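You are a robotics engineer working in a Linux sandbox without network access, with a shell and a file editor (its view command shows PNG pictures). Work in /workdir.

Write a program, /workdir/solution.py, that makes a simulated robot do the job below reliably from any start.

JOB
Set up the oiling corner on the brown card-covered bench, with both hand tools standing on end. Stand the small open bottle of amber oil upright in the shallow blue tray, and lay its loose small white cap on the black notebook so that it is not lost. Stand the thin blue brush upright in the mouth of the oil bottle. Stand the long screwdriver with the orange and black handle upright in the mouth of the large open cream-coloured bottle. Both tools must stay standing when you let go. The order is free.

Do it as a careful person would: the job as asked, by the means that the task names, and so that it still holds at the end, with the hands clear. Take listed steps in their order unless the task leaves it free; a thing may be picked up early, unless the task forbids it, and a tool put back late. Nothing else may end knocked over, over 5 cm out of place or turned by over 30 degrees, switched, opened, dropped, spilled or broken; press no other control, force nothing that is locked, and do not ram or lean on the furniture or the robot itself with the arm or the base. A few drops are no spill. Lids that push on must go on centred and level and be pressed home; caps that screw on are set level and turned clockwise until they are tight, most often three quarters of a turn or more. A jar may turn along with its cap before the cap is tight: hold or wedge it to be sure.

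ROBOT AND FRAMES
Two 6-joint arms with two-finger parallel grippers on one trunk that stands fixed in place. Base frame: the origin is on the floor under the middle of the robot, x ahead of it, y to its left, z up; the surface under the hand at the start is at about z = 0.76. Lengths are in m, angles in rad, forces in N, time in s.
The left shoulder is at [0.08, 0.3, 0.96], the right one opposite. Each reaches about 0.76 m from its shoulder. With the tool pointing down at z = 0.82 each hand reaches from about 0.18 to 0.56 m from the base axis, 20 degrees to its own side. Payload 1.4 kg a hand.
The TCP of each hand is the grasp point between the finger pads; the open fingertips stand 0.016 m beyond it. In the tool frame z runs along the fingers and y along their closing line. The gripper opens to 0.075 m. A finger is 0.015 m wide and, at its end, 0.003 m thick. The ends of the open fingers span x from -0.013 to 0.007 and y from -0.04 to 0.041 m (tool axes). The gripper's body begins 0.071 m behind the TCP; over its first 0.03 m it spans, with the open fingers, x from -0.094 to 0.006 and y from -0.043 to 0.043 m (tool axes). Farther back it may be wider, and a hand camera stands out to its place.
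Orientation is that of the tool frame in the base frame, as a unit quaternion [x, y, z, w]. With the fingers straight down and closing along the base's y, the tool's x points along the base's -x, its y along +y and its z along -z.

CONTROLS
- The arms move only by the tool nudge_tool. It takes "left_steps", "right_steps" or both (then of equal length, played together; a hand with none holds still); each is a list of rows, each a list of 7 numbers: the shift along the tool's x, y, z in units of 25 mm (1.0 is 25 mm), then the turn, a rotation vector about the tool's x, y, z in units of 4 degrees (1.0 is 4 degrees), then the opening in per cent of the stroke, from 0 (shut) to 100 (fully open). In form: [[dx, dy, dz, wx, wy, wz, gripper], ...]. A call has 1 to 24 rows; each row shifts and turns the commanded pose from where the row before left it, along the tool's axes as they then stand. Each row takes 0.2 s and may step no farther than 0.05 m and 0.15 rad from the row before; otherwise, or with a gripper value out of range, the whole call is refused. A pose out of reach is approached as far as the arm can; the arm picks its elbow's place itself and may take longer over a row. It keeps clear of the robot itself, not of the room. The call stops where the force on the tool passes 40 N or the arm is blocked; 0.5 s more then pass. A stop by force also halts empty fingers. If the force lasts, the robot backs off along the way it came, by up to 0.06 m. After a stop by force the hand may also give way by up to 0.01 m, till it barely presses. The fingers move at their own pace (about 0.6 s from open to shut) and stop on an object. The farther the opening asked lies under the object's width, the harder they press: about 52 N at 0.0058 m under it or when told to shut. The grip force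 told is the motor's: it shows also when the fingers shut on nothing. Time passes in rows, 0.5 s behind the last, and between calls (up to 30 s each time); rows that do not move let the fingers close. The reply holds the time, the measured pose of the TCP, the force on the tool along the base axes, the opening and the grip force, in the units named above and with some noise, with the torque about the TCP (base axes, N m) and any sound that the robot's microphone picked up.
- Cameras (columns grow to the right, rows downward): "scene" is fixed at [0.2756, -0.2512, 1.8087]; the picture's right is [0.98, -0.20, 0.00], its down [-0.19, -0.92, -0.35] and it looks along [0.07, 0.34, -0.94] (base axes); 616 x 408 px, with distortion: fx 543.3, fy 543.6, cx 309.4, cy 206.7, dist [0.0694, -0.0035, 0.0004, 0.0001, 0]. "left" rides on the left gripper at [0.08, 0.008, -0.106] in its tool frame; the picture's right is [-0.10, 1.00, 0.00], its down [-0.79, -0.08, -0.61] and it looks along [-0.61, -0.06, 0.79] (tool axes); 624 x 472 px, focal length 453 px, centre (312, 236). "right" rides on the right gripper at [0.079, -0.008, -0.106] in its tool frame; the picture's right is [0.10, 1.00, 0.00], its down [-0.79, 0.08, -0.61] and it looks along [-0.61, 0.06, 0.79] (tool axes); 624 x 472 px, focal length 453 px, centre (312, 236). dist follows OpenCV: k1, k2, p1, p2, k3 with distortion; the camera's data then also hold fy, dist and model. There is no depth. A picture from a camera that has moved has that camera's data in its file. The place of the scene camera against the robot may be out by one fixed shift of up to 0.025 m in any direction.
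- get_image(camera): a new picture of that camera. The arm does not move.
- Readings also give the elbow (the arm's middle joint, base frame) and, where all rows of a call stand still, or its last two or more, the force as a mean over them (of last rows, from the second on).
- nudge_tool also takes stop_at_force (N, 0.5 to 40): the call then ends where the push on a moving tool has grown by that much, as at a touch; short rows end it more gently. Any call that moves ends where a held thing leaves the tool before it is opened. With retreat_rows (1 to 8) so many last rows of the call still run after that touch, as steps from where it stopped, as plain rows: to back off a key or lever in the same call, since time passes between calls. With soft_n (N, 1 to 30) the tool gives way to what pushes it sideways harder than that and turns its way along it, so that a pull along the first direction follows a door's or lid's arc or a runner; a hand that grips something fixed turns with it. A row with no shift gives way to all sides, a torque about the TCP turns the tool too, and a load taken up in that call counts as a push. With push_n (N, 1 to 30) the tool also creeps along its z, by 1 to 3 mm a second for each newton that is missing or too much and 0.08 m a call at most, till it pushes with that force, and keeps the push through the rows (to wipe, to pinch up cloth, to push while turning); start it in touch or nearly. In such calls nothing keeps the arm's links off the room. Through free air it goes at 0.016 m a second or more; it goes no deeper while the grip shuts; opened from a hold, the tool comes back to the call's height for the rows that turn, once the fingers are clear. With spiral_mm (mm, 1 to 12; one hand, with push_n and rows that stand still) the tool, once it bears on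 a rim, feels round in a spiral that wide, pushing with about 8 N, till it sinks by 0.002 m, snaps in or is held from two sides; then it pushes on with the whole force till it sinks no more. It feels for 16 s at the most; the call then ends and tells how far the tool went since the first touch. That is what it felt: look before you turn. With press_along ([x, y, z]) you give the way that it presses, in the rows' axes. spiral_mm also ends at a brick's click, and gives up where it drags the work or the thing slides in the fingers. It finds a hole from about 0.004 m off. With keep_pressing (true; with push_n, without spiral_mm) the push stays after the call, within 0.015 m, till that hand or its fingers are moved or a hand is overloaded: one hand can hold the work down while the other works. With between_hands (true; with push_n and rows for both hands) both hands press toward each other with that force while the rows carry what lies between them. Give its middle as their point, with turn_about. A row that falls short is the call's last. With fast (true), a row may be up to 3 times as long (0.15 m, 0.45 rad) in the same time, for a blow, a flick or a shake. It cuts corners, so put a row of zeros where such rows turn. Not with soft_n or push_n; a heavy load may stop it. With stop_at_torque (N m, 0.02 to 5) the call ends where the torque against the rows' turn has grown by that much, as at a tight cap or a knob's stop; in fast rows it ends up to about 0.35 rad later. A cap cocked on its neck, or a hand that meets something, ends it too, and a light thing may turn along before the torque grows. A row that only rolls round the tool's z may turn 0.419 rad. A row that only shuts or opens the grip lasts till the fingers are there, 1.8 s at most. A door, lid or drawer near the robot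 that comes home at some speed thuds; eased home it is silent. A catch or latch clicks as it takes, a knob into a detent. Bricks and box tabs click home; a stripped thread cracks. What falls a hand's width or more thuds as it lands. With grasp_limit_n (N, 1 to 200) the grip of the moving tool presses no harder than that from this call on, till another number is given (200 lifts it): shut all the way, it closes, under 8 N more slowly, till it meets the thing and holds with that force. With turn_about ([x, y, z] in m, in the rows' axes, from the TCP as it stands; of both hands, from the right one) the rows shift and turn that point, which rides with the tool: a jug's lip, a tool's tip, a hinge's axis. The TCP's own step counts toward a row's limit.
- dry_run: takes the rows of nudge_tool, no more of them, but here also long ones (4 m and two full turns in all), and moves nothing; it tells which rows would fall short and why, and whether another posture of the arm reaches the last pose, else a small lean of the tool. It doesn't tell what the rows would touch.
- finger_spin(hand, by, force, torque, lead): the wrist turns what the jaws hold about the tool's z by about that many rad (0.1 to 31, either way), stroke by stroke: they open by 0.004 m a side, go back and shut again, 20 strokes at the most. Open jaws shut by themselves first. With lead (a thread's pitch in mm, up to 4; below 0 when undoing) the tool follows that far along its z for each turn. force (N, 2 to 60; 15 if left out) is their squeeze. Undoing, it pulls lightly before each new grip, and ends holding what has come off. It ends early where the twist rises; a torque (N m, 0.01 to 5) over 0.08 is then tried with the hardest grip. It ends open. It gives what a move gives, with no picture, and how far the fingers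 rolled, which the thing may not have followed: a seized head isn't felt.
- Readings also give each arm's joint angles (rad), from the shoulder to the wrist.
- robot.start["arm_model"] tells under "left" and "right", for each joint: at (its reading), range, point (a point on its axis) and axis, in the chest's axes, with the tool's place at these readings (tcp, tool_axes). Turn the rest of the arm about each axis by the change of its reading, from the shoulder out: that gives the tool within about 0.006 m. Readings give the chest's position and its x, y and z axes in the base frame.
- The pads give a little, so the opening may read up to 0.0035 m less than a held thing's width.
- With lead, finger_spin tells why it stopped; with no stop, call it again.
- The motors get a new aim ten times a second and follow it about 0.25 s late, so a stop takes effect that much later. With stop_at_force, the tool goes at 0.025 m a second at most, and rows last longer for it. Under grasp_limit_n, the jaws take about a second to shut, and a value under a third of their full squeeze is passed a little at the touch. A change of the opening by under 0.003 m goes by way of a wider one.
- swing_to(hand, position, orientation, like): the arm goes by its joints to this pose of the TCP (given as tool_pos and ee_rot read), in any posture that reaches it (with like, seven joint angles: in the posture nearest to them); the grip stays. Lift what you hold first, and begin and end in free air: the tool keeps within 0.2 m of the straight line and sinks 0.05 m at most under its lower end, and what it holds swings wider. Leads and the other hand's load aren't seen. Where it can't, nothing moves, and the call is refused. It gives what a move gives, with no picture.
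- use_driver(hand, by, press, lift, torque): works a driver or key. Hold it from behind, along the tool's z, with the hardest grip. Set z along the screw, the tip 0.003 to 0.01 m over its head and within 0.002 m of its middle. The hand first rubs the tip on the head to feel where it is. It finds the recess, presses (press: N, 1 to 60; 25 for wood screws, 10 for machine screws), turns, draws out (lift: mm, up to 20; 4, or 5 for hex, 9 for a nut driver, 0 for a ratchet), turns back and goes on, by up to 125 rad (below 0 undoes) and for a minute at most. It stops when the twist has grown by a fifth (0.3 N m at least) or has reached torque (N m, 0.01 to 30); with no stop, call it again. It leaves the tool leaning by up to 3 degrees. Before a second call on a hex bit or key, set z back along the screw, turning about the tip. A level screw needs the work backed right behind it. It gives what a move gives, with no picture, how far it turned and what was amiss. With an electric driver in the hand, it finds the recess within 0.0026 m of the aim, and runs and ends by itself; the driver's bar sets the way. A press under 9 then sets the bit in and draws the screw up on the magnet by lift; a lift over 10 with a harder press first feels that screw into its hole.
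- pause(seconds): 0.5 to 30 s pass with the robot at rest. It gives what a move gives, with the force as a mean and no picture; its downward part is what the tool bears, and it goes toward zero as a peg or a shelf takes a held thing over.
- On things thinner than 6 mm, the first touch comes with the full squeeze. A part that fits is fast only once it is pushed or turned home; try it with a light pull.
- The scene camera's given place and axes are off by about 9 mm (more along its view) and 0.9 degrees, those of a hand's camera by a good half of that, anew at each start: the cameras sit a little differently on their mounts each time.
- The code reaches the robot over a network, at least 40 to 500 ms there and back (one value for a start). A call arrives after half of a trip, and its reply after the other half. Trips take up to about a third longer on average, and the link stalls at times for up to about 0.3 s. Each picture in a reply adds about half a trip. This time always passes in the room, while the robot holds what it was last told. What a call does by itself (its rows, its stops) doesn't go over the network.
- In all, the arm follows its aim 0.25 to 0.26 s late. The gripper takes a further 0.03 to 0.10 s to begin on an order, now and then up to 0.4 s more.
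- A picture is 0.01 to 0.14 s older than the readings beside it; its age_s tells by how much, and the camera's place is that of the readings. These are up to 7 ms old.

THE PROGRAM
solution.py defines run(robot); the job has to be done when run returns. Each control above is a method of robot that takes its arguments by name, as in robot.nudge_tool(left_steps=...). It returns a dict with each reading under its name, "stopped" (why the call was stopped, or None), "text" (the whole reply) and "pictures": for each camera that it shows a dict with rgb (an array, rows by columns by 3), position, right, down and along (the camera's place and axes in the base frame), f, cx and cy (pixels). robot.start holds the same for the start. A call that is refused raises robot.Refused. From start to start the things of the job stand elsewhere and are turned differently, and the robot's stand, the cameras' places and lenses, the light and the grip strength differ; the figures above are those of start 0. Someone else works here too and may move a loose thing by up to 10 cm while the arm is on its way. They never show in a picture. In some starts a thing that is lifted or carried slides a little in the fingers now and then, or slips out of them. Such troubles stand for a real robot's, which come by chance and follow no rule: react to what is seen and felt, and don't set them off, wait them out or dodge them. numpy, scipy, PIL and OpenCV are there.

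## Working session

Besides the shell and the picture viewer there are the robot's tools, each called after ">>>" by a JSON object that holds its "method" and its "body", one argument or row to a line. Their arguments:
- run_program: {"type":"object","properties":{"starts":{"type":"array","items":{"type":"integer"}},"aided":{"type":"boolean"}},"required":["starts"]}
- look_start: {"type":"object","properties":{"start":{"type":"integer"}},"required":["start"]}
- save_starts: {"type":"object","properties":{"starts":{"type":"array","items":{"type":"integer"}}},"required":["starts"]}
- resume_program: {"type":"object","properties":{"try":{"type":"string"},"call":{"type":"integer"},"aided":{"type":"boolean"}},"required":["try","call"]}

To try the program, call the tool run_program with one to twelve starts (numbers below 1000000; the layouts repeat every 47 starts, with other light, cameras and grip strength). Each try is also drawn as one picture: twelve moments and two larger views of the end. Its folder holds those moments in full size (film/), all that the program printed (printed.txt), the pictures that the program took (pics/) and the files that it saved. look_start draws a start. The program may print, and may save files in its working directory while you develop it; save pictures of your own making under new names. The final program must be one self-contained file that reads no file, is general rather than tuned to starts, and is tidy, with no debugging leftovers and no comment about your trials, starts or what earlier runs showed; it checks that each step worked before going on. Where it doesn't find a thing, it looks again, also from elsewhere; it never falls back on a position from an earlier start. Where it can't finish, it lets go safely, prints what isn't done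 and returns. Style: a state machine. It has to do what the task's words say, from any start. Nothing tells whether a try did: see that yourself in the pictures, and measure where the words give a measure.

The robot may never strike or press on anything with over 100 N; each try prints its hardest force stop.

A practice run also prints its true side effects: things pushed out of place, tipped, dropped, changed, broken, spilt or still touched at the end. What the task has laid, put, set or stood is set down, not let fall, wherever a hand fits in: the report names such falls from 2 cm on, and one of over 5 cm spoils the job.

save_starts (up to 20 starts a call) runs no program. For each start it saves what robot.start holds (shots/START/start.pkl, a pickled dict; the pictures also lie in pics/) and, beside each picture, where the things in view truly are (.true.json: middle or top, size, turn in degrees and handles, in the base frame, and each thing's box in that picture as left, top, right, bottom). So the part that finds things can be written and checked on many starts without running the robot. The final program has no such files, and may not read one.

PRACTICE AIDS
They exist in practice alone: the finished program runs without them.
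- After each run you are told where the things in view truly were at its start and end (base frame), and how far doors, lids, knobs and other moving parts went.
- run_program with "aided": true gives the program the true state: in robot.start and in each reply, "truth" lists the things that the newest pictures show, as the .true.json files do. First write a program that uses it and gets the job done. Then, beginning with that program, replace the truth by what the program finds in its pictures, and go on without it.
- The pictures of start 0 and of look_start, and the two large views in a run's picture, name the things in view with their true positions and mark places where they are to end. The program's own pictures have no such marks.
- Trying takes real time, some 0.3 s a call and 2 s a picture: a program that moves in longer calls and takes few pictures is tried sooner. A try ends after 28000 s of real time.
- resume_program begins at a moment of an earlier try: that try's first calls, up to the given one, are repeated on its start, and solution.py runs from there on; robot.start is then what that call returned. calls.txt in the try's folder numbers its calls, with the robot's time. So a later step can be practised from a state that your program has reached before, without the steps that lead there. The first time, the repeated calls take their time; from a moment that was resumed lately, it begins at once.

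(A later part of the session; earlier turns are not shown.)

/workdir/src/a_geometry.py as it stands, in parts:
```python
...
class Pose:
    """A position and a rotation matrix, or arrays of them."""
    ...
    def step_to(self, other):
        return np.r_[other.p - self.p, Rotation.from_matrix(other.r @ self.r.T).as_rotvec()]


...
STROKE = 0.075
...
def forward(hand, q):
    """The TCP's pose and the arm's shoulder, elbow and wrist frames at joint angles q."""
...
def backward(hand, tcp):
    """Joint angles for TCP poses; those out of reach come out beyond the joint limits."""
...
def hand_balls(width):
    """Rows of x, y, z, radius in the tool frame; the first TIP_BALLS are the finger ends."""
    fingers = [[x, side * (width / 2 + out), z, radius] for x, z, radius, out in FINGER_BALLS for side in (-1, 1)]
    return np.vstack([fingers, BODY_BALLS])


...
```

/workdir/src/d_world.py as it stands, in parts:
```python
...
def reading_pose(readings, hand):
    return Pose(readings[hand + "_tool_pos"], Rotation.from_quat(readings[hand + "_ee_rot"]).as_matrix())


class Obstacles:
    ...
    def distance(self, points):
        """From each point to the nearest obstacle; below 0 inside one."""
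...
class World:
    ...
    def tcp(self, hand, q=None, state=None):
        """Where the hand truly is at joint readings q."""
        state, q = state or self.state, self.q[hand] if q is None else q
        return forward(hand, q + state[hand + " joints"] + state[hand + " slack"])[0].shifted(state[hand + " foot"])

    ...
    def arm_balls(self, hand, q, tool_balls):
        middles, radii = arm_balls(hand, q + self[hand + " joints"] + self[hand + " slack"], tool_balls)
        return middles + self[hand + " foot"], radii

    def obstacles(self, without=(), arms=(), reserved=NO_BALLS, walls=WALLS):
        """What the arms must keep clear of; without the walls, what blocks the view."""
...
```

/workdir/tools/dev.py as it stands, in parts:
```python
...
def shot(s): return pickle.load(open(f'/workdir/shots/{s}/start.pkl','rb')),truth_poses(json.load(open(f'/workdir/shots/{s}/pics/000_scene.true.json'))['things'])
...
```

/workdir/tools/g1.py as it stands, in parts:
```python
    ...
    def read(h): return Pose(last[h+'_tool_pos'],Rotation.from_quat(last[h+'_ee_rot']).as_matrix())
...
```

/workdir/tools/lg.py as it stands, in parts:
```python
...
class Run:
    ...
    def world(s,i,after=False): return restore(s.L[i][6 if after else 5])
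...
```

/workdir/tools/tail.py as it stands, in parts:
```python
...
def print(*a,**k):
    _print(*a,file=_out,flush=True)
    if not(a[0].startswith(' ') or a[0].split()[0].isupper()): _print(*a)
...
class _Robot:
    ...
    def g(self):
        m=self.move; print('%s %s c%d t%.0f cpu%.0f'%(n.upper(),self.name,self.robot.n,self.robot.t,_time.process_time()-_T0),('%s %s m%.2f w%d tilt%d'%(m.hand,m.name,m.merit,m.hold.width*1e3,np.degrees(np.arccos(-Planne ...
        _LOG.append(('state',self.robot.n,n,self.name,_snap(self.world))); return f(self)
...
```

```bash
cd /workdir; export OMP_NUM_THREADS=1 OPENBLAS_NUM_THREADS=1; cat > tools/t_moves.py <<'E'
exec(open('/workdir/tools/lg.py').read())
R=Run(sys.argv[1]); a,b=map(int,sys.argv[2:4]); np.set_printoptions(precision=1,floatmode='fixed',formatter={'float':lambda x:'%5.1f'%x})
for m in R.M:
    if a<=m[1]<=b and (len(sys.argv)<5 or m[2]==sys.argv[4]):
        print(m[1],m[2][0],'q',np.degrees(m[9]),'moved',np.degrees(m[9]-m[3]),'miss',np.degrees(m[9]-m[6]),'aim-q',np.degrees(m[7]-m[9]),'F',np.array(m[10]))
E
python tools/t_moves.py 018_start7 150 210 left;  python tools/t_moves.py 018_start7 245 297 left
```

```text
152 l q [ 50.8  -7.1  97.6  66.7  -0.0  -0.7] moved [ 51.2 -28.8  -6.1  30.9 -58.3  15.5] miss [  0.2  -0.0  -0.2  -0.1   0.3   0.2] aim-q [ -0.1  -0.4  -0.1   0.4  -0.6  -0.0] F [  1.1   0.0  -0.9]
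156 l q [-40.5  34.0  80.2  30.2 -17.8 -21.7] moved [-91.3  41.2 -17.6 -36.6 -17.5 -20.9] miss [ -0.1   0.3  -1.3   0.5   0.1   0.0] aim-q [ -0.0   0.1   1.0  -0.7  -0.4  -0.2] F [ -3.0   3.8   0.1]
158 l q [-36.2  56.7  36.4  76.3  22.1  99.4] moved [  4.3  22.7 -43.7  46.1  39.7 121.0] miss [ -0.2  -0.2  -0.0  -7.0  -0.4  -0.0] aim-q [  0.1   0.4  -0.3   0.2   0.3   0.2] F [-12.3   7.4  -6.2]
159 l q [-26.6  50.2  32.8  75.2  19.5  90.6] moved [  9.6  -6.5  -3.6  -1.1  -2.6  -8.8] miss [-77.3  57.3 -65.1   8.4  19.8  91.4] aim-q [  0.2  -0.4   0.3  -0.2  -0.3  -0.2] F [ -4.8   0.8  -7.5]
160 l q [-15.2  44.0  37.1  77.9  14.4  78.0] moved [ 11.4  -6.2   4.3   2.7  -5.1 -12.6] miss [-65.8  51.1 -60.8  11.1  14.7  78.8] aim-q [  0.2  -0.4   0.3  -0.2  -0.3  -0.2] F [  1.6  -1.6  -1.8]
161 l q [  9.5  27.8  52.1  82.4   4.9  50.4] moved [ 24.7 -16.2  15.1   4.4  -9.5 -27.6] miss [-41.1  34.9 -45.7  15.6   5.3  51.3] aim-q [  0.2  -0.5   0.3  -0.2  -0.3  -0.2] F [ -1.0  -0.3  -4.0]
162 l q [ 52.1  -6.6  92.6  75.4  -2.9   2.0] moved [ 42.6 -34.5  40.5  -7.0  -7.8 -48.4] miss [  1.5   0.4  -5.2   8.6  -2.6   2.8] aim-q [  0.1  -0.4   0.4  -0.2  -0.3  -0.2] F [  4.9   3.9   3.6]
163 l q [ 50.8  -7.1  97.7  66.9  -0.2  -0.9] moved [ -1.3  -0.4   5.1  -8.5   2.7  -2.9] miss [  0.2  -0.0  -0.1   0.0   0.1  -0.0] aim-q [ -0.3  -0.4   0.4  -0.3   0.2  -0.2] F [  0.5   1.6   1.7]
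166 l q [-58.4  42.5  76.6  51.8  -0.1  20.7] moved [-109.0  49.8 -21.3 -14.7   0.3  21.8] miss [  0.5   0.1  -0.7   0.2   0.4   0.1] aim-q [ -0.6   0.3   0.4  -0.5  -0.1   0.1] F [ -0.6   1.8   0.7]
169 l q [-58.8  42.5  78.4  51.2  -0.9  20.4] moved [ -0.5  -0.4   2.3  -1.0  -1.0  -0.5] miss [  0.0   0.2   0.9  -0.5  -0.4  -0.2] aim-q [ -0.8  -1.1   0.7  -0.4  -0.4  -0.3] F [  3.2  -4.9  -1.2]
170 l q [-58.9  42.3  77.6  51.9  -0.5  20.9] moved [ -0.1  -0.2  -0.7   0.7   0.4   0.5] miss [ -0.1  -0.0   0.2   0.2  -0.0   0.3] aim-q [ -0.8  -1.1  -0.2  -0.1   0.2  -0.2] F [ -3.0   4.9  -1.9]
171 l q [-59.1  44.9  80.3  45.3  -0.5  20.1] moved [ -0.1   2.5   2.7  -6.6   0.1  -0.8] miss [ -0.1  -0.9   0.2  -0.3   0.0  -0.4] aim-q [ -0.6   0.7   0.4  -0.3   0.2  -0.2] F [ -0.2   2.4   2.1]
172 l q [-59.0  45.9  79.8  46.0  -0.7  20.9] moved [  0.1   1.0  -0.5   0.8  -0.2   0.8] miss [ -0.0   0.2  -0.3   0.4  -0.2   0.3] aim-q [ -0.3   0.5  -0.0  -0.2  -0.3  -0.1] F [ -5.8   7.7   0.2]
174 l q [-59.1  47.1  81.6  42.4  -0.4  20.5] moved [ -0.3   1.0   2.2  -3.9   0.2  -0.5] miss [ -0.2  -0.2   0.6  -0.8   0.1  -0.0] aim-q [ -0.6   0.5   0.5  -0.2   0.2  -0.6] F [  0.2   0.2   1.5]
175 l q [-58.8  47.6  80.5  43.8  -0.6  20.5] moved [  0.4   0.5  -1.1   1.3  -0.2   0.1] miss [  0.2   0.3  -0.5   0.5  -0.1   0.0] aim-q [ -0.5   0.2   0.3  -0.3  -0.3  -0.2] F [ -3.3   5.0   0.9]
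176 l q [-59.0  48.2  81.3  41.4  -0.4  20.6] moved [ -0.2   0.7   0.8  -2.4   0.3   0.1] miss [ -0.0  -0.1  -0.0  -0.5   0.1   0.1] aim-q [ -0.7   0.3   1.0  -0.3   0.1  -0.3] F [  0.2  -0.3   2.6]
177 l q [-59.0  48.6  81.2  42.4  -0.7  20.3] moved [  0.0   0.3  -0.1   1.1  -0.3  -0.4] miss [ -0.0   0.2  -0.1   0.6  -0.1  -0.3] aim-q [ -0.7   0.0   1.2  -0.4  -0.3  -0.4] F [ -0.1   0.7   0.9]
179 l q [-59.0  45.4  78.9  48.3  -0.8  20.4] moved [  0.0  -3.2  -2.5   5.8  -0.1   0.0] miss [  0.0   0.7   0.3  -0.9  -0.1   0.0] aim-q [ -0.7  -1.6  -0.0   0.4  -0.2  -0.6] F [  0.6   0.4  -4.4]
180 l q [-59.1  44.5  78.7  48.8  -0.5  20.3] moved [ -0.1  -0.9  -0.2   0.5   0.3  -0.1] miss [ -0.0  -0.1   0.1  -0.3   0.2  -0.1] aim-q [ -0.6  -1.4  -0.1   0.8   0.2  -0.5] F [  3.5  -4.0  -1.8]
183 l q [-49.4  51.9  45.5 -12.0  -6.8   0.5] moved [  9.6   7.1 -32.7 -61.2  -6.4 -19.9] miss [ -0.2  -0.7   0.5   1.4  -0.1  -0.0] aim-q [ -0.2  -0.1  -0.1  -1.5  -0.4  -0.6] F [-10.8  12.4  -4.5]
192 l q [-49.1  53.1  43.0 -11.4  -6.8   0.1] moved [  0.2   1.2  -2.4   0.6  -0.1  -0.4] miss [ -0.0  -0.2   0.2   0.2  -0.2  -0.2] aim-q [ -0.3  -0.0  -0.2  -1.2  -0.3  -0.3] F [ -6.5   7.6  -3.6]
193 l q [-49.0  53.8  48.5 -17.0  -6.6   0.3] moved [  0.1   0.7   5.5  -5.5   0.2   0.2] miss [  0.0   1.0  -0.4   0.3   0.1  -0.0] aim-q [ -0.3  -1.9   0.9  -2.0   0.2   0.1] F [  5.1  -5.9   0.3]
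194 l q [-49.0  52.8  43.2 -11.6  -7.0   0.0] moved [  0.0  -1.0  -5.3   5.4  -0.4  -0.3] miss [  0.1  -0.3   0.1  -0.2  -0.2  -0.1] aim-q [ -0.4  -1.6   0.1  -1.4  -0.2  -0.2] F [ -3.7   4.6  -3.6]
197 l q [-51.3  54.8  38.8 -10.0 -16.0   0.3] moved [ -2.4   2.3  -4.3   1.7  -9.1   0.3] miss [ -0.0  -0.2  -0.7  -0.0   0.4   0.1] aim-q [ -0.7  -0.3   0.9  -1.2  -0.7  -0.3] F [ -2.8   4.0  -0.8]
205 l q [-51.5  55.5  38.3  -8.5 -16.7  -0.1] moved [ -0.1   0.6  -0.5   1.5  -0.7  -0.3] miss [  0.0  -0.0   0.2   0.1   0.1   0.0] aim-q [ -0.7  -0.3   0.7  -1.3  -0.8  -0.3] F [ -4.3   5.5  -1.5]
206 l q [-51.5  55.5  38.3  -8.8 -17.1  -0.1] moved [ -0.1  -0.0   0.1  -0.2  -0.4   0.0] miss [ -0.1  -0.1   0.2  -0.1  -0.3   0.1] aim-q [ -0.6  -0.2   0.4  -1.7  -0.4  -0.4] F [ -4.8   7.9  -2.0]
207 l q [-51.6  56.3  44.6 -14.3 -16.7  -0.0] moved [ -0.0   0.8   6.3  -5.6   0.4   0.0] miss [ -0.1   1.7  -0.5   0.4   0.1   0.1] aim-q [ -0.5  -2.9   1.6  -2.1   0.1  -0.5] F [  7.4  -9.2   0.7]
208 l q [-51.5  54.3  39.4  -9.5 -17.1  -0.1] moved [  0.1  -2.1  -5.2   4.9  -0.4  -0.1] miss [  0.0  -1.2   1.1  -0.7  -0.0  -0.1] aim-q [ -0.6  -1.6  -0.1  -0.9  -0.5  -0.4] F [ -2.7   3.6  -4.1]
245 l q [-56.9  59.5  52.7  62.4  -0.9  34.7] moved [  0.1  -2.2  -3.0   5.9   0.0  -0.0] miss [  0.1   0.6   0.9  -0.8   0.0  -0.0] aim-q [ -0.6  -1.6   0.2   0.1   0.0  -0.2] F [  0.3   0.5  -3.7]
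246 l q [-56.9  59.0  51.6  63.3  -1.1  34.8] moved [ -0.0  -0.5  -1.1   0.8  -0.2   0.1] miss [  0.0   0.1  -0.2   0.0  -0.1   0.0] aim-q [ -0.6  -1.7   0.4   0.1   0.2  -0.2] F [  2.1  -3.4  -2.0]
249 l q [-53.9  54.7  40.2 -10.6 -26.6   0.5] moved [  2.9  -4.8 -10.4 -74.5 -25.7 -34.4] miss [ -0.2  -0.4   0.0   1.7  -0.3  -0.6] aim-q [ -0.3  -0.9   2.0  -2.8  -0.3  -0.2] F [ -6.5   9.2  -3.3]
256 l q [-53.6  58.0  31.9  -5.9 -26.3   1.1] moved [  0.3   3.3  -8.4   5.0   0.2   0.6] miss [ -0.1  -0.1  -0.4  -0.3  -0.2   0.0] aim-q [ -0.2  -0.8   1.5  -1.6   0.4   0.1] F [ -9.1  10.8  -3.1]
257 l q [-53.5  58.4  34.0  -5.7 -25.8   1.0] moved [  0.1   0.4   2.1   0.2   0.5  -0.1] miss [ -0.0   0.3   1.7  -0.2   0.3  -0.0] aim-q [ -0.2  -1.2   0.5  -1.5   0.1  -0.2] F [ -5.2   8.4  -2.8]
258 l q [-53.4  57.5  29.0  -4.5 -26.2   1.1] moved [  0.2  -0.8  -5.0   1.3  -0.3   0.1] miss [  0.1  -0.5  -3.3   1.1  -0.0   0.0] aim-q [ -0.3  -1.5   3.1  -2.6  -0.5  -0.3] F [ -8.3  11.8  -4.4]
261 l q [-51.4  55.0  41.8 -10.2 -16.4   1.5] moved [  2.0  -2.5  12.7  -5.5   9.8   0.3] miss [ -0.0   1.1   1.5  -0.6   0.1   0.1] aim-q [ -0.3  -2.6   2.3  -2.3   0.1  -0.1] F [  5.8  -8.2   2.2]
269 l q [-51.3  53.7  41.4 -10.2 -16.7   0.9] moved [  0.0  -1.3  -0.4  -0.1  -0.3  -0.6] miss [  0.1   0.1   0.5   0.0   0.0  -0.3] aim-q [ -0.4  -2.6   1.1  -2.5  -0.5  -0.1] F [ -0.1  -0.7  -3.1]
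274 l q [-51.5  53.6  38.6  -8.9 -16.8   1.0] moved [ -0.2  -0.1  -2.7   1.2  -0.0   0.1] miss [ -0.1  -0.7  -0.5  -0.1   0.0  -0.2] aim-q [ -0.6  -1.0   1.7  -2.0  -0.5   0.4] F [ -3.2   3.9  -1.2]
275 l q [-51.3  54.2  39.5  -8.8 -17.1   1.4] moved [  0.1   0.6   0.9   0.1  -0.3   0.3] miss [  0.0  -0.0   0.4  -0.0  -0.3   0.2] aim-q [ -0.4  -1.0   2.0  -1.9  -0.2   0.3] F [ -0.6  -0.2   0.5]
276 l q [-51.5  54.0  39.8  -9.0 -16.6   1.3] moved [ -0.2  -0.2   0.3  -0.2   0.6  -0.0] miss [ -0.2  -0.2   0.7  -0.2   0.3   0.1] aim-q [ -0.5  -0.8   0.6  -1.7   0.1  -0.3] F [ -4.0   4.5  -3.1]
277 l q [-51.4  53.9  39.6  -9.2 -17.0   1.4] moved [  0.2  -0.2  -0.2  -0.2  -0.4   0.1] miss [  0.0  -0.4   0.4  -0.4  -0.1   0.2] aim-q [ -0.3  -0.4   0.2  -1.3  -0.3  -0.5] F [ -3.4   3.1  -1.5]
278 l q [-51.3  54.8  37.2  -7.8 -16.5   1.0] moved [  0.1   1.0  -2.3   1.4   0.5  -0.5] miss [  0.1   0.6  -1.9   1.0   0.3  -0.3] aim-q [ -0.3  -1.0   2.1  -2.2  -0.1  -0.2] F [  5.0  -5.9   2.1]
279 l q [-51.5  55.1  40.2  -8.8 -17.1   1.4] moved [ -0.2   0.3   3.0  -1.0  -0.6   0.4] miss [ -0.1   0.9   1.1  -0.1  -0.3   0.1] aim-q [ -0.5  -2.8   1.7  -2.7  -0.4   0.1] F [ 11.6 -13.7   0.8]
280 l q [-51.3  53.2  45.3 -14.0 -16.8   1.0] moved [  0.3  -1.9   5.1  -5.2   0.3  -0.3] miss [  0.1  -0.0  -0.9   0.8   0.0  -0.2] aim-q [ -0.3  -2.8   2.5  -3.5   0.2  -0.1] F [  6.6  -8.4   1.0]
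281 l q [-51.5  53.6  52.2 -21.2 -16.8   1.3] moved [ -0.3   0.4   6.9  -7.2   0.0   0.3] miss [ -0.1   0.4   0.9  -1.2   0.0   0.1] aim-q [ -0.5  -2.3   1.6  -2.3   0.2   0.2] F [  1.6  -1.8  -0.2]
282 l q [-51.3  53.6  55.8 -24.5 -16.8   1.0] moved [  0.2  -0.0   3.5  -3.3   0.0  -0.3] miss [  0.1  -0.3   0.5   0.1   0.0  -0.2] aim-q [ -0.3  -2.0   1.1  -2.4   0.1  -0.0] F [  7.9  -9.1  -0.4]
283 l q [-51.3  53.9  58.0 -29.3 -16.8   1.7] moved [  0.0   0.3   2.2  -4.8  -0.0   0.7] miss [  0.1  -1.2  -0.4  -0.5  -0.0   0.5] aim-q [ -0.3  -0.8   1.5  -1.9   0.1  -0.1] F [  2.1  -3.0   1.2]
284 l q [-51.3  54.5  58.8 -29.0 -16.7   0.9] moved [  0.0   0.7   0.8   0.3   0.2  -0.8] miss [  0.1  -0.5   0.4  -0.1   0.2  -0.3] aim-q [ -0.4  -0.3   1.1  -1.2  -0.0  -0.2] F [ -1.2   2.5   1.4]
285 l q [-51.6  55.4  58.1 -28.7 -17.2   1.5] moved [ -0.3   0.9  -0.7   0.2  -0.5   0.5] miss [ -0.2   0.4  -0.2   0.1  -0.4   0.2] aim-q [ -0.5  -0.7   0.6  -1.3  -0.2  -0.0] F [ -8.5  11.9  -1.4]
286 l q [-51.3  56.2  60.4 -32.1 -16.7   1.3] moved [  0.3   0.7   2.3  -3.3   0.5  -0.1] miss [  0.1  -0.5  -0.2   0.6   0.2   0.1] aim-q [ -0.3  -0.2   1.6  -2.5   0.2  -0.5] F [  0.1  -0.3   1.2]
287 l q [-51.5  56.5  60.9 -32.7 -16.9   1.0] moved [ -0.2   0.3   0.5  -0.6  -0.2  -0.3] miss [ -0.1  -0.1   0.3   0.1  -0.1  -0.2] aim-q [ -0.5  -0.1   1.3  -2.5  -0.4  -0.3] F [ -5.1   4.5   0.9]
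293 l q [-51.5  56.6  62.7 -34.8 -16.9   0.3] moved [  0.0   0.1   1.8  -2.3  -0.1  -0.7] miss [  0.0   0.2   0.2  -0.5   0.0  -0.0] aim-q [ -0.5  -1.3   1.1  -2.2  -0.4  -0.2] F [  4.3  -5.6   0.0]
294 l q [-51.5  56.6  62.6 -34.5 -17.0   0.2] moved [ -0.0  -0.0  -0.1   0.3  -0.1  -0.0] miss [  0.0   0.2   0.1  -0.2  -0.1  -0.0] aim-q [ -0.6  -1.4   0.3  -1.5  -0.3  -0.2] F [ -3.9   3.9  -2.4]
295 l q [-51.5  56.5  62.5 -34.3 -16.6   0.5] moved [ -0.0  -0.1  -0.1   0.2   0.4   0.2] miss [ -0.0   0.1  -0.0   0.0   0.3   0.2] aim-q [ -0.6  -1.5   0.4  -1.5  -0.0   0.0] F [ -2.7   3.1  -2.4]
296 l q [-51.6  56.7  62.6 -35.7 -17.3   0.0] moved [ -0.1   0.2   0.1  -1.4  -0.7  -0.4] miss [ -0.1  -0.1  -0.3  -0.6  -0.4  -0.2] aim-q [ -0.5  -0.6   1.3  -1.4  -0.3  -0.1] F [  1.8  -1.7   1.6]
```

```bash
cd /workdir; export OMP_NUM_THREADS=1 OPENBLAS_NUM_THREADS=1; ls runs/018_start7/film; python - <<'E'
exec(open('/workdir/tools/lg.py').read())
R=Run('018_start7')
for n in (158,159,162):
    e=[e for e in R.log if e[0]=='reply' and e[1]==n][0]; print([l for l in e[3]['text'].split('\n') if not l.startswith(('right','chest'))])
W=R.world(46,True); m=[m for m in R.M if m[1]==158][0]
for q in (m[6],m[9]):
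    mid,rad=W.arm_balls('left',q,hand_balls(STROKE)); ob=W.obstacles([],['right'],walls=()); g=ob.distance(mid)-rad; k=g.argmin(); print(W.tcp('left',q).p,g[k],k,mid[k],'cam',mid[38])
print({n:W[n].p for n in W.kinds})
st=shot(7)[0]; print(st['arm_model']['left'])
E
```

```text
00_0s.png
01_56s.png
02_96s.png
03_133s.png
04_189s.png
05_239s.png
06_330s.png
07_428s.png
08_496s.png
09_554s.png
10_592s.png
11_665s.png
['time: 318.4', 'left_tool_pos: [0.483, -0.0374, 0.9126]', 'left_ee_rot: [0.912, 0.353, -0.115, 0.177]', 'left_ft_force: [-12.3, 7.4, -6.2]', 'left_wrist_torque: [-0.48, -0.75, 0.06]', 'left_width: 0.0746', 'left_gripper_force: 0.1', 'left_joint angles: [0.632, 0.986, 0.0, 0.642, 1.328, 1.185, -1.735]', 'left_elbow: [0.2539, 0.1581, 1.1061]', "left joints allow a turn about the tool's z of: [0.175, -0.175]"]
['time: 320.5', 'left_tool_pos: [0.5457, 0.0408, 0.9907]', 'left_ee_rot: [0.843, 0.477, -0.042, 0.246]', 'left_ft_force: [-4.8, 0.8, -7.5]', 'left_wrist_torque: [-0.71, -1.35, -0.02]', 'left_width: 0.0746', 'left_gripper_force: 0.0', 'left_joint angles: [0.464, 0.88, 0.0, 0.565, 1.316, 1.23, -1.581]', 'left_elbow: [0.26, 0.2002, 1.1278]', 'left hand out of reach, approached as far as the arm can: row 5 (row 5: joint 4 at its end (1 is at the shoulder); short by 0.036 m and 0.087 rad)', "left joints allow a turn about the tool's z of: [0.349, 0.0]"]
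['time: 328.7', 'left_tool_pos: [0.2147, 0.5151, 1.058]', 'left_ee_rot: [-0.422, 0.892, 0.096, 0.133]', 'left_ft_force: [4.9, 3.9, 3.6]', 'left_wrist_torque: [-0.13, 0.02, -0.06]', 'left_width: 0.0746', 'left_gripper_force: 0.1', 'left_joint angles: [-0.909, -0.115, 0.0, 1.614, 1.318, 1.621, -0.035]', 'left_elbow: [0.0539, 0.292, 1.2221]', "left joints allow a turn about the tool's z of: [2.094, -2.269]"]
[0.457 0.003 0.902] 0.03433614289760589 0 [0.427 0.028 0.892] cam [0.544 0.099 0.977]
[ 0.481 -0.015  0.905] 0.012472995281219482 0 [0.453 0.009 0.89 ] cam [0.561 0.086 0.982]
{'tray': array([0.462, 0.013, 0.761]), 'basket': array([0.619, 0.197, 0.762]), 'notebook': array([0.292, 0.252, 0.761]), 'glue': array([ 0.566, -0.229,  0.759]), 'oil': array([0.467, 0.02 , 0.766]), 'cap': array([0.295, 0.253, 0.775]), 'screwdriver': array([0.292, 0.01 , 0.774]), 'brush': array([0.467, 0.019, 0.837]), 'tape': array([ 0.423, -0.197,  0.761]), 'shoe': array([ 0.655, -0.045,  0.761])}
{'at': [-0.00332, 0.46304, 0.0, 1.63084, 1.04074, 1.56329, -0.00436], 'range': [[-2.58309, 3.01942], [-1.53589, 2.05949], [0.0, 0.0], [0.03491, 3.05433], [-1.53589, 1.53589], [0.03491, 3.10669], [-2.05949, 2.05949]], 'point': [[0.06, 0.3, -0.0409], [0.08, 0.3, 0.0], [0.08, 0.3, 0.0], [0.1979, 0.3004, 0.2362], [0.4401, 0.3013, 0.1658], [0.4802, 0.3014, 0.0921], [0.4409, 0.301, 0.0565]], 'axis': [[0.0, 0.0, -1.0], [-0.0034, 1.0, 0.0], [0.0, 0.0, 0.0], [-0.0034, 1.0, 0.0], [-0.0034, 1.0, 0.0], [1.0, 0.0034, 0.007], [-0.007, 0.0075, 0.9999]], 'slides': [False, False, False, False, False, False, False], 'tcp': [0.3978, 0.3001, -0.0748], 'tool_axes': [[-1.0, 0.001, -0.007], [0.0011, 1.0, -0.0075], [0.007, -0.0075, -0.9999]]}
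```

```bash
cd /workdir; export OMP_NUM_THREADS=1 OPENBLAS_NUM_THREADS=1; python - <<'E'
exec(open('/workdir/tools/lg.py').read())
R=Run('018_start7')
def tau(e,h):
    q=backward(h,reading_pose(e,h)); t=forward(h,q)[0]; J=np.array([t.step_to(forward(h,q+1e-5*np.eye(6)[i])[0]) for i in range(6)])/1e-5
    return J@np.r_[e[h+'_ft_force'],e[h+'_wrist_torque']]
for e in R.log:
    if e[0]=='reply' and 'left_steps' in e[2] and (150<e[1]<170 or 190<e[1]<210): print(e[1],tau(e[3],'left'),len(e[2]['left_steps']))
m=[m for m in R.M if m[1]==158][0]; P=forward('left',m[4])[0]
e=[e for e in R.log if e[0]=='reply' and e[1]==158][0]; W=R.world(46,True)
ob=W.obstacles([],['right'],walls=())
for row in np.array(e[2]['left_steps']):
    P=P@Pose(row[:3]*.025,Rotation.from_rotvec(row[3:6]*np.radians(4)).as_matrix()); q=backward('left',P)
    mid,rad=W.arm_balls('left',q,hand_balls(STROKE)); g=ob.distance(mid)-rad; k=g.argmin()
    print(np.degrees(q).round(0),P.p,'%.3f'%g[k],k,mid[k])
E
python tools/t_moves.py 018_start10 30 340 | awk '{print}' | cut -c1-220 | python -c "
import sys,re
for l in sys.stdin:
    m=[float(x) for x in re.findall(r'-?\d+\.\d',l.split('miss')[1].split(']')[0])]
    if max(map(abs,m))>2.5: print(l,end='')"
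```

```text
152 [-0.213  0.219  0.066 -0.195  0.144 -0.071] 15
156 [ 0.638  0.167  1.221  1.029 -0.204  0.126] 22
158 [-0.96   3.017  3.718  2.847  0.077 -0.371] 21
159 [-0.876  2.31   1.573  0.22   0.208  0.202] 16
160 [-0.591 -0.237 -0.94  -1.55   0.243  0.346] 14
161 [-0.115  0.821  0.57  -0.248  0.147  0.054] 23
162 [-0.511 -0.17  -1.876 -1.481  0.31  -0.009] 15
163 [ 0.158 -0.266 -0.729 -0.4   -0.148  0.066] 3
165 [ 0.018 -0.189 -0.823 -0.556 -0.021  0.025] 1
166 [ 0.238 -0.024  0.461  0.507 -0.077 -0.031] 23
169 [ 0.001 -0.213 -1.565 -1.42   0.039  0.068] 1
192 [ 0.258  0.747  1.572  1.006 -0.224  0.067] 3
193 [-0.136  0.994 -0.158 -0.131  0.123 -0.053] 4
194 [ 0.193  1.439  1.623  0.924 -0.071  0.059] 4
197 [ 0.373 -0.353  0.215  0.232 -0.194  0.091] 8
205 [ 0.29  -0.14   0.577  0.509 -0.256  0.116] 1
206 [ 1.231 -0.167  0.77   0.671 -0.593  0.121] 1
207 [-0.496  1.117 -0.458 -0.429  0.545 -0.089] 4
208 [ 0.301  1.989  1.805  0.985 -0.245  0.088] 5
[-41.  35.  80.  31. -17. -19.] [ 0.476 -0.012  0.913] 0.029 1 [0.489 0.047 0.891]
[-41.  35.  77.  34. -14. -14.] [ 0.474 -0.016  0.916] 0.029 1 [0.49  0.042 0.896]
[-41.  36.  74.  36. -12.  -8.] [ 0.472 -0.019  0.92 ] 0.030 1 [0.492 0.037 0.901]
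[-41.  37.  72.  39. -10.  -2.] [ 0.47  -0.022  0.923] 0.032 1 [0.493 0.032 0.905]
[-41.  38.  70.  41.  -7.   4.] [ 0.468 -0.024  0.927] 0.034 1 [0.494 0.027 0.909]
[-41.  39.  67.  44.  -5.   9.] [ 0.466 -0.027  0.93 ] 0.037 1 [0.495 0.021 0.913]
[-41.  39.  65.  46.  -2.  15.] [ 0.464 -0.03   0.934] 0.041 1 [0.496 0.014 0.917]
[-41.  40.  63.  49.  -0.  21.] [ 0.462 -0.032  0.935] 0.043 1 [0.496 0.01  0.918]
[-41.  41.  61.  51.   1.  27.] [ 0.463 -0.029  0.934] 0.043 1 [0.498 0.009 0.917]
[-41.  43.  58.  54.   3.  33.] [ 0.462 -0.029  0.932] 0.043 1 [0.498 0.006 0.916]
[-41.  44.  56.  57.   5.  39.] [ 0.461 -0.029  0.931] 0.044 1 [0.498 0.001 0.915]
[-41.  45.  54.  59.   6.  46.] [ 0.46  -0.029  0.93 ] 0.044 1 [ 0.497 -0.003  0.914]
[-41.  46.  52.  62.   8.  52.] [ 0.458 -0.03   0.929] 0.045 1 [ 0.496 -0.008  0.913]
[-41.  47.  50.  65.  10.  58.] [ 0.457 -0.031  0.928] 0.046 1 [ 0.494 -0.014  0.912]
[-41.  48.  48.  68.  12.  65.] [ 0.455 -0.032  0.927] 0.047 1 [ 0.491 -0.019  0.91 ]
[-40.  50.  46.  71.  14.  71.] [ 0.457 -0.029  0.922] 0.045 1 [ 0.491 -0.019  0.906]
[-39.  52.  44.  74.  16.  78.] [ 0.458 -0.026  0.918] 0.042 1 [ 0.491 -0.02   0.901]
[-38.  53.  41.  76.  18.  84.] [ 0.459 -0.024  0.913] 0.039 0 [0.423 0.018 0.897]
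[-37.  55.  39.  79.  20.  91.] [ 0.46  -0.022  0.909] 0.037 0 [0.425 0.023 0.894]
[-36.  57.  37.  82.  22.  97.] [ 0.46  -0.02   0.906] 0.034 0 [0.427 0.027 0.891]
[-36.  57.  36.  84.  23. 100.] [ 0.46  -0.019  0.904] 0.034 0 [0.427 0.028 0.89 ]
90 r q [ 48.5  35.6  96.9  47.3  27.2  87.2] moved [  3.2  -3.3  -2.3  13.5   0.4   4.1] miss [ -0.3   3.3   0.9  -0.0  -0.1   0.2] aim-q [  0.3  -0.8  -0.3   0.4  -0.0   0.3] F [  1.5   1.4  -2.0]
162 r q [ 42.2  27.8 113.9  42.7   3.8 -70.0] moved [ -0.0  -1.7  -1.3   6.2  -2.9   0.6] miss [ -0.7   4.2   2.7  -4.4  -2.4  -0.3] aim-q [  0.2  -0.5  -0.5   0.6  -0.8   0.5] F [  0.1  -0.1  -1.6]
```

```bash
cd /workdir; sed -n '14,75p' runs/018_start10/dev.txt | cut -c1-170; echo ...;  sed -n '/REACH brush/,/GRASP brush/p' runs/018_start10/dev.txt | cut -c1-170 | head -40; tail -50 runs/018_start10/dev.txt | cut -c1-170
```

```text
CHOOSE None c30 t81 cpu14  
   L12 c32 s tra+0.98/1.0 not+0.99/1.0 glu+0.90/1.0 oil+0.71/1.0 cap+0.88/1.0 scr+0.76/1.0 bru+0.83/1.0
FIND cap c32 t85 cpu14  
PLAN cap c32 t85 cpu14  
REACH cap c32 t85 cpu18 left cap m1.80 w28 tilt29 
   L13 c35 s tra+0.95/1.0 not+0.94/1.0 glu+0.90/1.0 oil+0.72/1.0 scr+0.61/0.4 bru+0.93/0.7
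   L14 c36 l tra+1.00/0.7 cap+0.78/1.0
      settle 3.0: 1.9 strain 2.0 err [0.7 0.7 1.7]
      settle 3.0: 37.1 2.2 strain 3.4 err [-1.   2.  -0.2]
   L15 c38 l tra+1.00/0.6 cap+0.74/1.0
      settle 1.7: 15.8 3.8 1.5 strain 4.6 err [-0.8  1.   0.7]
      settle 2.0: 10.1 2.5 1.0 strain 5.5 err [ 0.   1.  -0.2]
GRASP cap c42 t101 cpu19  
      settle 4.0: 25.0 4.3 1.5 strain 8.0 err [ 0.5 -0.3  1.4]
   L16 c46 l tra+0.83/0.7 cap+0.67/0.7
CARRY cap c46 t106 cpu19 width 0.0267 
carry: no clear way for the white cap
RECOVER cap c46 t106 cpu19  
   L17 c47 s tra+0.94/0.8 not+0.95/1.0 glu+0.90/1.0 oil+0.73/1.0 scr+0.76/0.7 bru+0.93/0.5
CARRY cap c47 t106 cpu19 width 0.0267 
carry: no clear way for the white cap
RECOVER cap c47 t106 cpu19  
   L18 c48 s tra+0.93/0.8 not+0.95/1.0 glu+0.89/1.0 oil+0.72/1.0 scr+0.75/0.7 bru+0.95/0.5
CARRY cap c48 t106 cpu19 width 0.0267 
   L19 c50 l tra+0.86/0.7 cap+0.59/0.6
ALIGN cap c50 t109 cpu20 width 0.0267 
   L20 c51 s tra+0.94/0.8 not+0.94/1.0 glu+0.90/1.0 oil+0.72/1.0 scr+0.79/0.8 bru+0.93/0.7
CARRY cap c51 t109 cpu20 width 0.0267 
   L21 c53 l tra+0.84/0.8 cap+0.59/0.7
ALIGN cap c53 t111 cpu20 width 0.0267 
   L22 c54 s tra+0.94/0.6 not+0.95/1.0 glu+0.90/1.0 oil+0.73/1.0 scr+0.79/0.8 bru+0.88/0.6
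      settle 1.5: 4.1 0.8 strain 3.6 err [-0.8 -0.1 -0. ]
LOWER cap c55 t113 cpu21  
      settle 2.0: 13.0 0.9 strain 7.4 err [-0.1  0.3  0.9]
      settle 2.0: 13.9 0.2 strain 7.6 err [-0.1  0.   0.2]
      settle 1.5: 9.2 3.4 3.3 strain 13.8 err [ 0.4 -0.9  3.1]
LET_GO cap c59 t117 cpu21 width 0.0267 
CHOOSE cap c61 t120 cpu21  
   L23 c63 s tra+0.98/1.0 not+0.99/1.0 glu+0.90/1.0 oil+0.72/1.0 cap!0.90/1.0 scr+0.78/1.0 bru+0.85/1.0
FIND cap c63 t125 cpu22  
PLAN cap c63 t125 cpu22  
REACH cap c63 t125 cpu26 right cap m1.81 w28 tilt29 
   L24 c66 s tra+0.93/0.9 not+0.90/0.7 glu+0.85/1.0 oil+0.72/1.0 scr+0.81/0.6 bru+0.83/1.0
   L25 c67 r tra+0.98/0.8 oil+0.59/0.4 cap+0.75/1.0 bru+0.98/0.8
      settle 3.0: 6.2 1.8 strain 5.2 err [-0.2  0.1 -1.8]
      settle 3.0: 34.5 3.1 2.0 strain 2.4 err [-0.9 -0.8 -1.7]
   L26 c71 r tra+0.98/0.7 oil+0.64/0.3 cap+0.73/1.0 bru+1.00/0.5
      settle 1.7: 13.2 1.2 strain 5.5 err [ 0.4 -0.9  0.8]
      settle 2.0: 9.3 1.6 strain 6.4 err [-0.4  1.5  0.2]
GRASP cap c73 t142 cpu27  
      settle 4.0: 25.0 2.5 strain 8.1 err [ 0.8  0.4 -2.3]
   L27 c76 r tra-0.42/0.3 cap+0.71/0.7 bru+1.00/0.5
CARRY cap c76 t147 cpu28 width 0.0267 
carry: no clear way for the white cap
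RECOVER cap c76 t147 cpu28  
   L28 c77 s tra+0.92/0.8 not+0.93/0.7 glu+0.85/1.0 oil+0.72/1.0 bru+0.83/1.0
CARRY cap c77 t147 cpu28 width 0.0267 
carry: no clear way for the white cap
RECOVER cap c77 t147 cpu28  
   L29 c78 s tra+0.93/0.8 not+0.93/0.7 glu+0.86/1.0 oil+0.72/1.0 bru+0.83/1.0
CARRY cap c78 t147 cpu28 width 0.0267 
   L30 c80 r tra+0.74/0.4 oil+0.61/0.3 cap+0.71/0.6 bru+0.98/0.7
...
REACH brush c125 t233 cpu54 right brush m1.73 w9 tilt19 
   L42 c128 s tra+0.84/1.0 not+0.99/1.0 glu+0.84/1.0 oil+0.63/0.9 cap+0.90/1.0 scr+0.76/0.8 bru+0.78/0.4
   L43 c129 r tra+0.98/0.4 oil+0.54/0.4 bru+0.95/1.0
      settle 3.0: 0.4 strain 3.9 err [0.  0.3 0.4]
      settle 3.0: 36.4 2.3 strain 5.9 err [ 1.1 -0.9  1.7]
   L44 c131 r tra+0.82/0.4 bru+0.93/1.0
      settle 1.7: 17.1 1.1 strain 5.1 err [-0.9  0.1 -0.6]
      settle 3.5: 10.2 2.1 strain 4.6 err [-0.7 -0.4  2. ]
GRASP brush c133 t248 cpu55  
REACH brush c150 t277 cpu57 right brush m1.43 w9 tilt4 
   L49 c153 s tra+0.88/1.0 not+0.94/1.0 glu+0.85/1.0 oil+0.63/0.9 cap+0.74/0.5 bru+0.57/0.3
   L50 c154 r cap+0.74/0.7 scr-0.49/0.5 bru+1.00/0.4
      settle 3.0: 1.4 strain 4.7 err [-1.1 -0.8 -0.2]
      settle 3.0: 35.8 1.5 strain 4.7 err [ 0.   0.6 -1.4]
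   L51 c156 r cap+0.63/0.4 scr-0.50/0.4 bru+1.00/0.5
      settle 1.7: 14.4 5.8 6.0 5.7 5.5 strain 27.3 err [3.  1.1 4.4]
      settle 3.5: 15.3 14.7 strain 41.0 err [ 2.7  1.9 14.3]
reach: something is in the fingers' way
RECOVER brush c161 t292 cpu58  
recover: the right arm did not get where it was sent
RECOVER brush c162 t294 cpu58  
CHOOSE brush c162 t294 cpu58  
   L52 c165 s tra+0.91/1.0 not+0.99/1.0 glu+0.89/1.0 oil+0.62/0.9 cap+0.88/1.0 scr!0.77/1.0 bru+0.86/1.0
FIND brush c165 t301 cpu59  
PLAN brush c165 t301 cpu59  
REACH brush c165 t301 cpu65 left brush m1.82 w9 tilt35 
   L53 c169 s tra+0.85/1.0 not+0.97/1.0 glu+0.88/1.0 oil+0.62/0.9 cap+0.91/1.0
   L54 c170 l scr+0.65/0.8 bru+0.96/0.8
      settle 3.0: 2.9 strain 4.5 err [ 2.   2.2 -0.3]
      settle 3.0: 36.6 1.7 strain 4.0 err [ 1.7  0.3 -0.1]
   L55 c172 l bru+0.95/0.9
      settle 1.7: 14.9 4.5 3.0 4.1 2.0 2.2 1.5 strain 5.8 err [-1.1 -0.7 -0.8]
      settle 3.5: 9.5 7.3 2.9 strain 13.6 err [-0.1 -0.7  2.8]
GRASP brush c180 t326 cpu66  
REACH brush c284 t508 cpu129 right brush m1.44 w9 tilt4 
   L85 c287 s tra+0.84/1.0 not+0.93/0.7 glu+0.79/0.6 oil+0.62/0.9 cap+0.87/1.0 scr+0.73/0.7
   L86 c288 r cap-0.00/0.6 bru+1.00/0.5
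      settle 3.0: 3.0 1.7 strain 5.0 err [-0.3 -1.1 -1.2]
      settle 3.0: 34.7 2.0 strain 4.6 err [0.5 1.9 0.3]
   L87 c291 r bru+1.00/0.5
      settle 4.0: 25.0 4.3 3.1 strain 11.2 err [0.8 1.7 2.5]
   L81 c271 r tra+0.82/0.8 cap+0.61/0.7
CARRY cap c271 t484 cpu126 width 0.0267 
   L82 c273 r not+0.61/0.2 cap+0.64/0.8
ALIGN cap c273 t489 cpu126 width 0.0267 
   L83 c274 s tra+0.81/1.0 not+0.84/0.6 glu+0.78/0.6 oil+0.63/0.9 scr+0.70/0.8 bru+0.79/0.8
      settle 1.5: 5.7 1.5 strain 5.1 err [-1.1 -0.4 -0.8]
LOWER cap c275 t492 cpu127  
      settle 2.0: 12.2 1.2 strain 4.6 err [ 0.2  1.1 -0.4]
      settle 2.0: 12.7 1.4 strain 4.6 err [1.  0.3 0.9]
      settle 1.5: 10.0 2.6 1.2 strain 5.8 err [ 0.5 -1.  -0.1]
LET_GO cap c279 t497 cpu127 width 0.0267 
CHOOSE cap c281 t501 cpu127  lean 10.5
   L84 c284 s tra+0.91/1.0 not+0.99/1.0 glu+0.83/0.6 oil+0.62/0.9 cap+0.99/1.0 scr+0.72/0.8 bru+0.82/1.0
FIND brush c284 t508 cpu128  
PLAN brush c284 t508 cpu128  
REACH brush c284 t508 cpu129 right brush m1.44 w9 tilt4 
   L85 c287 s tra+0.84/1.0 not+0.93/0.7 glu+0.79/0.6 oil+0.62/0.9 cap+0.87/1.0 scr+0.73/0.7
   L86 c288 r cap-0.00/0.6 bru+1.00/0.5
      settle 3.0: 3.0 1.7 strain 5.0 err [-0.3 -1.1 -1.2]
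      settle 3.0: 34.7 2.0 strain 4.6 err [0.5 1.9 0.3]
   L87 c291 r bru+1.00/0.5
      settle 1.7: 16.1 2.1 4.9 1.8 4.0 1.5 strain 2.9 err [ 1.   1.  -0.5]
      settle 3.5: 10.2 5.9 5.8 strain 13.7 err [0.4 1.7 5.5]
GRASP brush c298 t529 cpu130  
      settle 4.0: 40.0 15.5 2.9 strain 9.3 err [2.3 0.5 1.7]
   L88 c302 r bru+0.91/0.4
CARRY brush c302 t534 cpu130 width 0.0078 
   L89 c305 r scr-0.44/0.3 bru+0.73/0.4
ALIGN brush c305 t545 cpu131 width 0.0078 
   L90 c306 s tra+0.89/0.7 not+0.97/1.0 glu+0.82/0.5 oil+0.63/0.7 cap+0.95/1.0 scr+0.71/0.8
   L91 c308 l tra+0.98/0.5 glu+0.80/0.6 oil+0.76/0.8 scr-0.42/0.2 bru+0.80/1.0
   L92 c311 l tra-0.54/0.3 glu+0.92/0.5 oil+0.87/0.8 bru+0.73/1.0
      settle 1.5: 4.1 1.6 1.8 0.6 strain 9.8 err [ 0.5  0.1 -0.3]
LOWER brush c314 t565 cpu132  
      settle 2.0: 18.9 2.0 strain 1.8 err [-0.7  0.4  1.8]
      settle 2.0: 21.0 1.3 strain 1.8 err [ 1.2  0.  -0.2]
      settle 2.0: 19.1 1.5 strain 1.3 err [-1.4 -0.1  0.7]
      settle 2.0: 20.0 3.2 2.6 0.8 strain 10.1 err [-0.1 -0.3  0.7]
      settle 2.0: 19.9 2.4 1.6 strain 3.7 err [1.2 0.6 1. ]
      settle 1.5: 10.1 1.0 strain 0.8 err [-0.1  1.  -0.2]
LET_GO brush c323 t577 cpu132 width 0.0078 
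CHOOSE brush c325 t580 cpu132  lean 10.7
   L93 c329 s tra+0.90/1.0 not+0.99/1.0 glu+0.82/0.6 oil+0.62/0.9 cap+1.00/1.0 scr+0.71/0.8 bru+0.86/0.7
FIND brush c329 t594 cpu133  
   L94 c332 r tra+0.73/0.3 oil+0.84/0.8 bru+1.00/0.6
   L95 c334 r tra+0.70/0.3 glu+0.90/0.8 oil+0.80/0.8 bru+1.00/0.6
CHOOSE brush c334 t606 cpu134  lean 10.8
   L96 c336 s tra+0.90/1.0 not+0.99/1.0 glu+0.82/0.6 oil+0.63/0.9 cap+1.00/1.0 scr+0.73/0.8 bru+0.85/0.7
Not done: laying the white cap on the notebook
```

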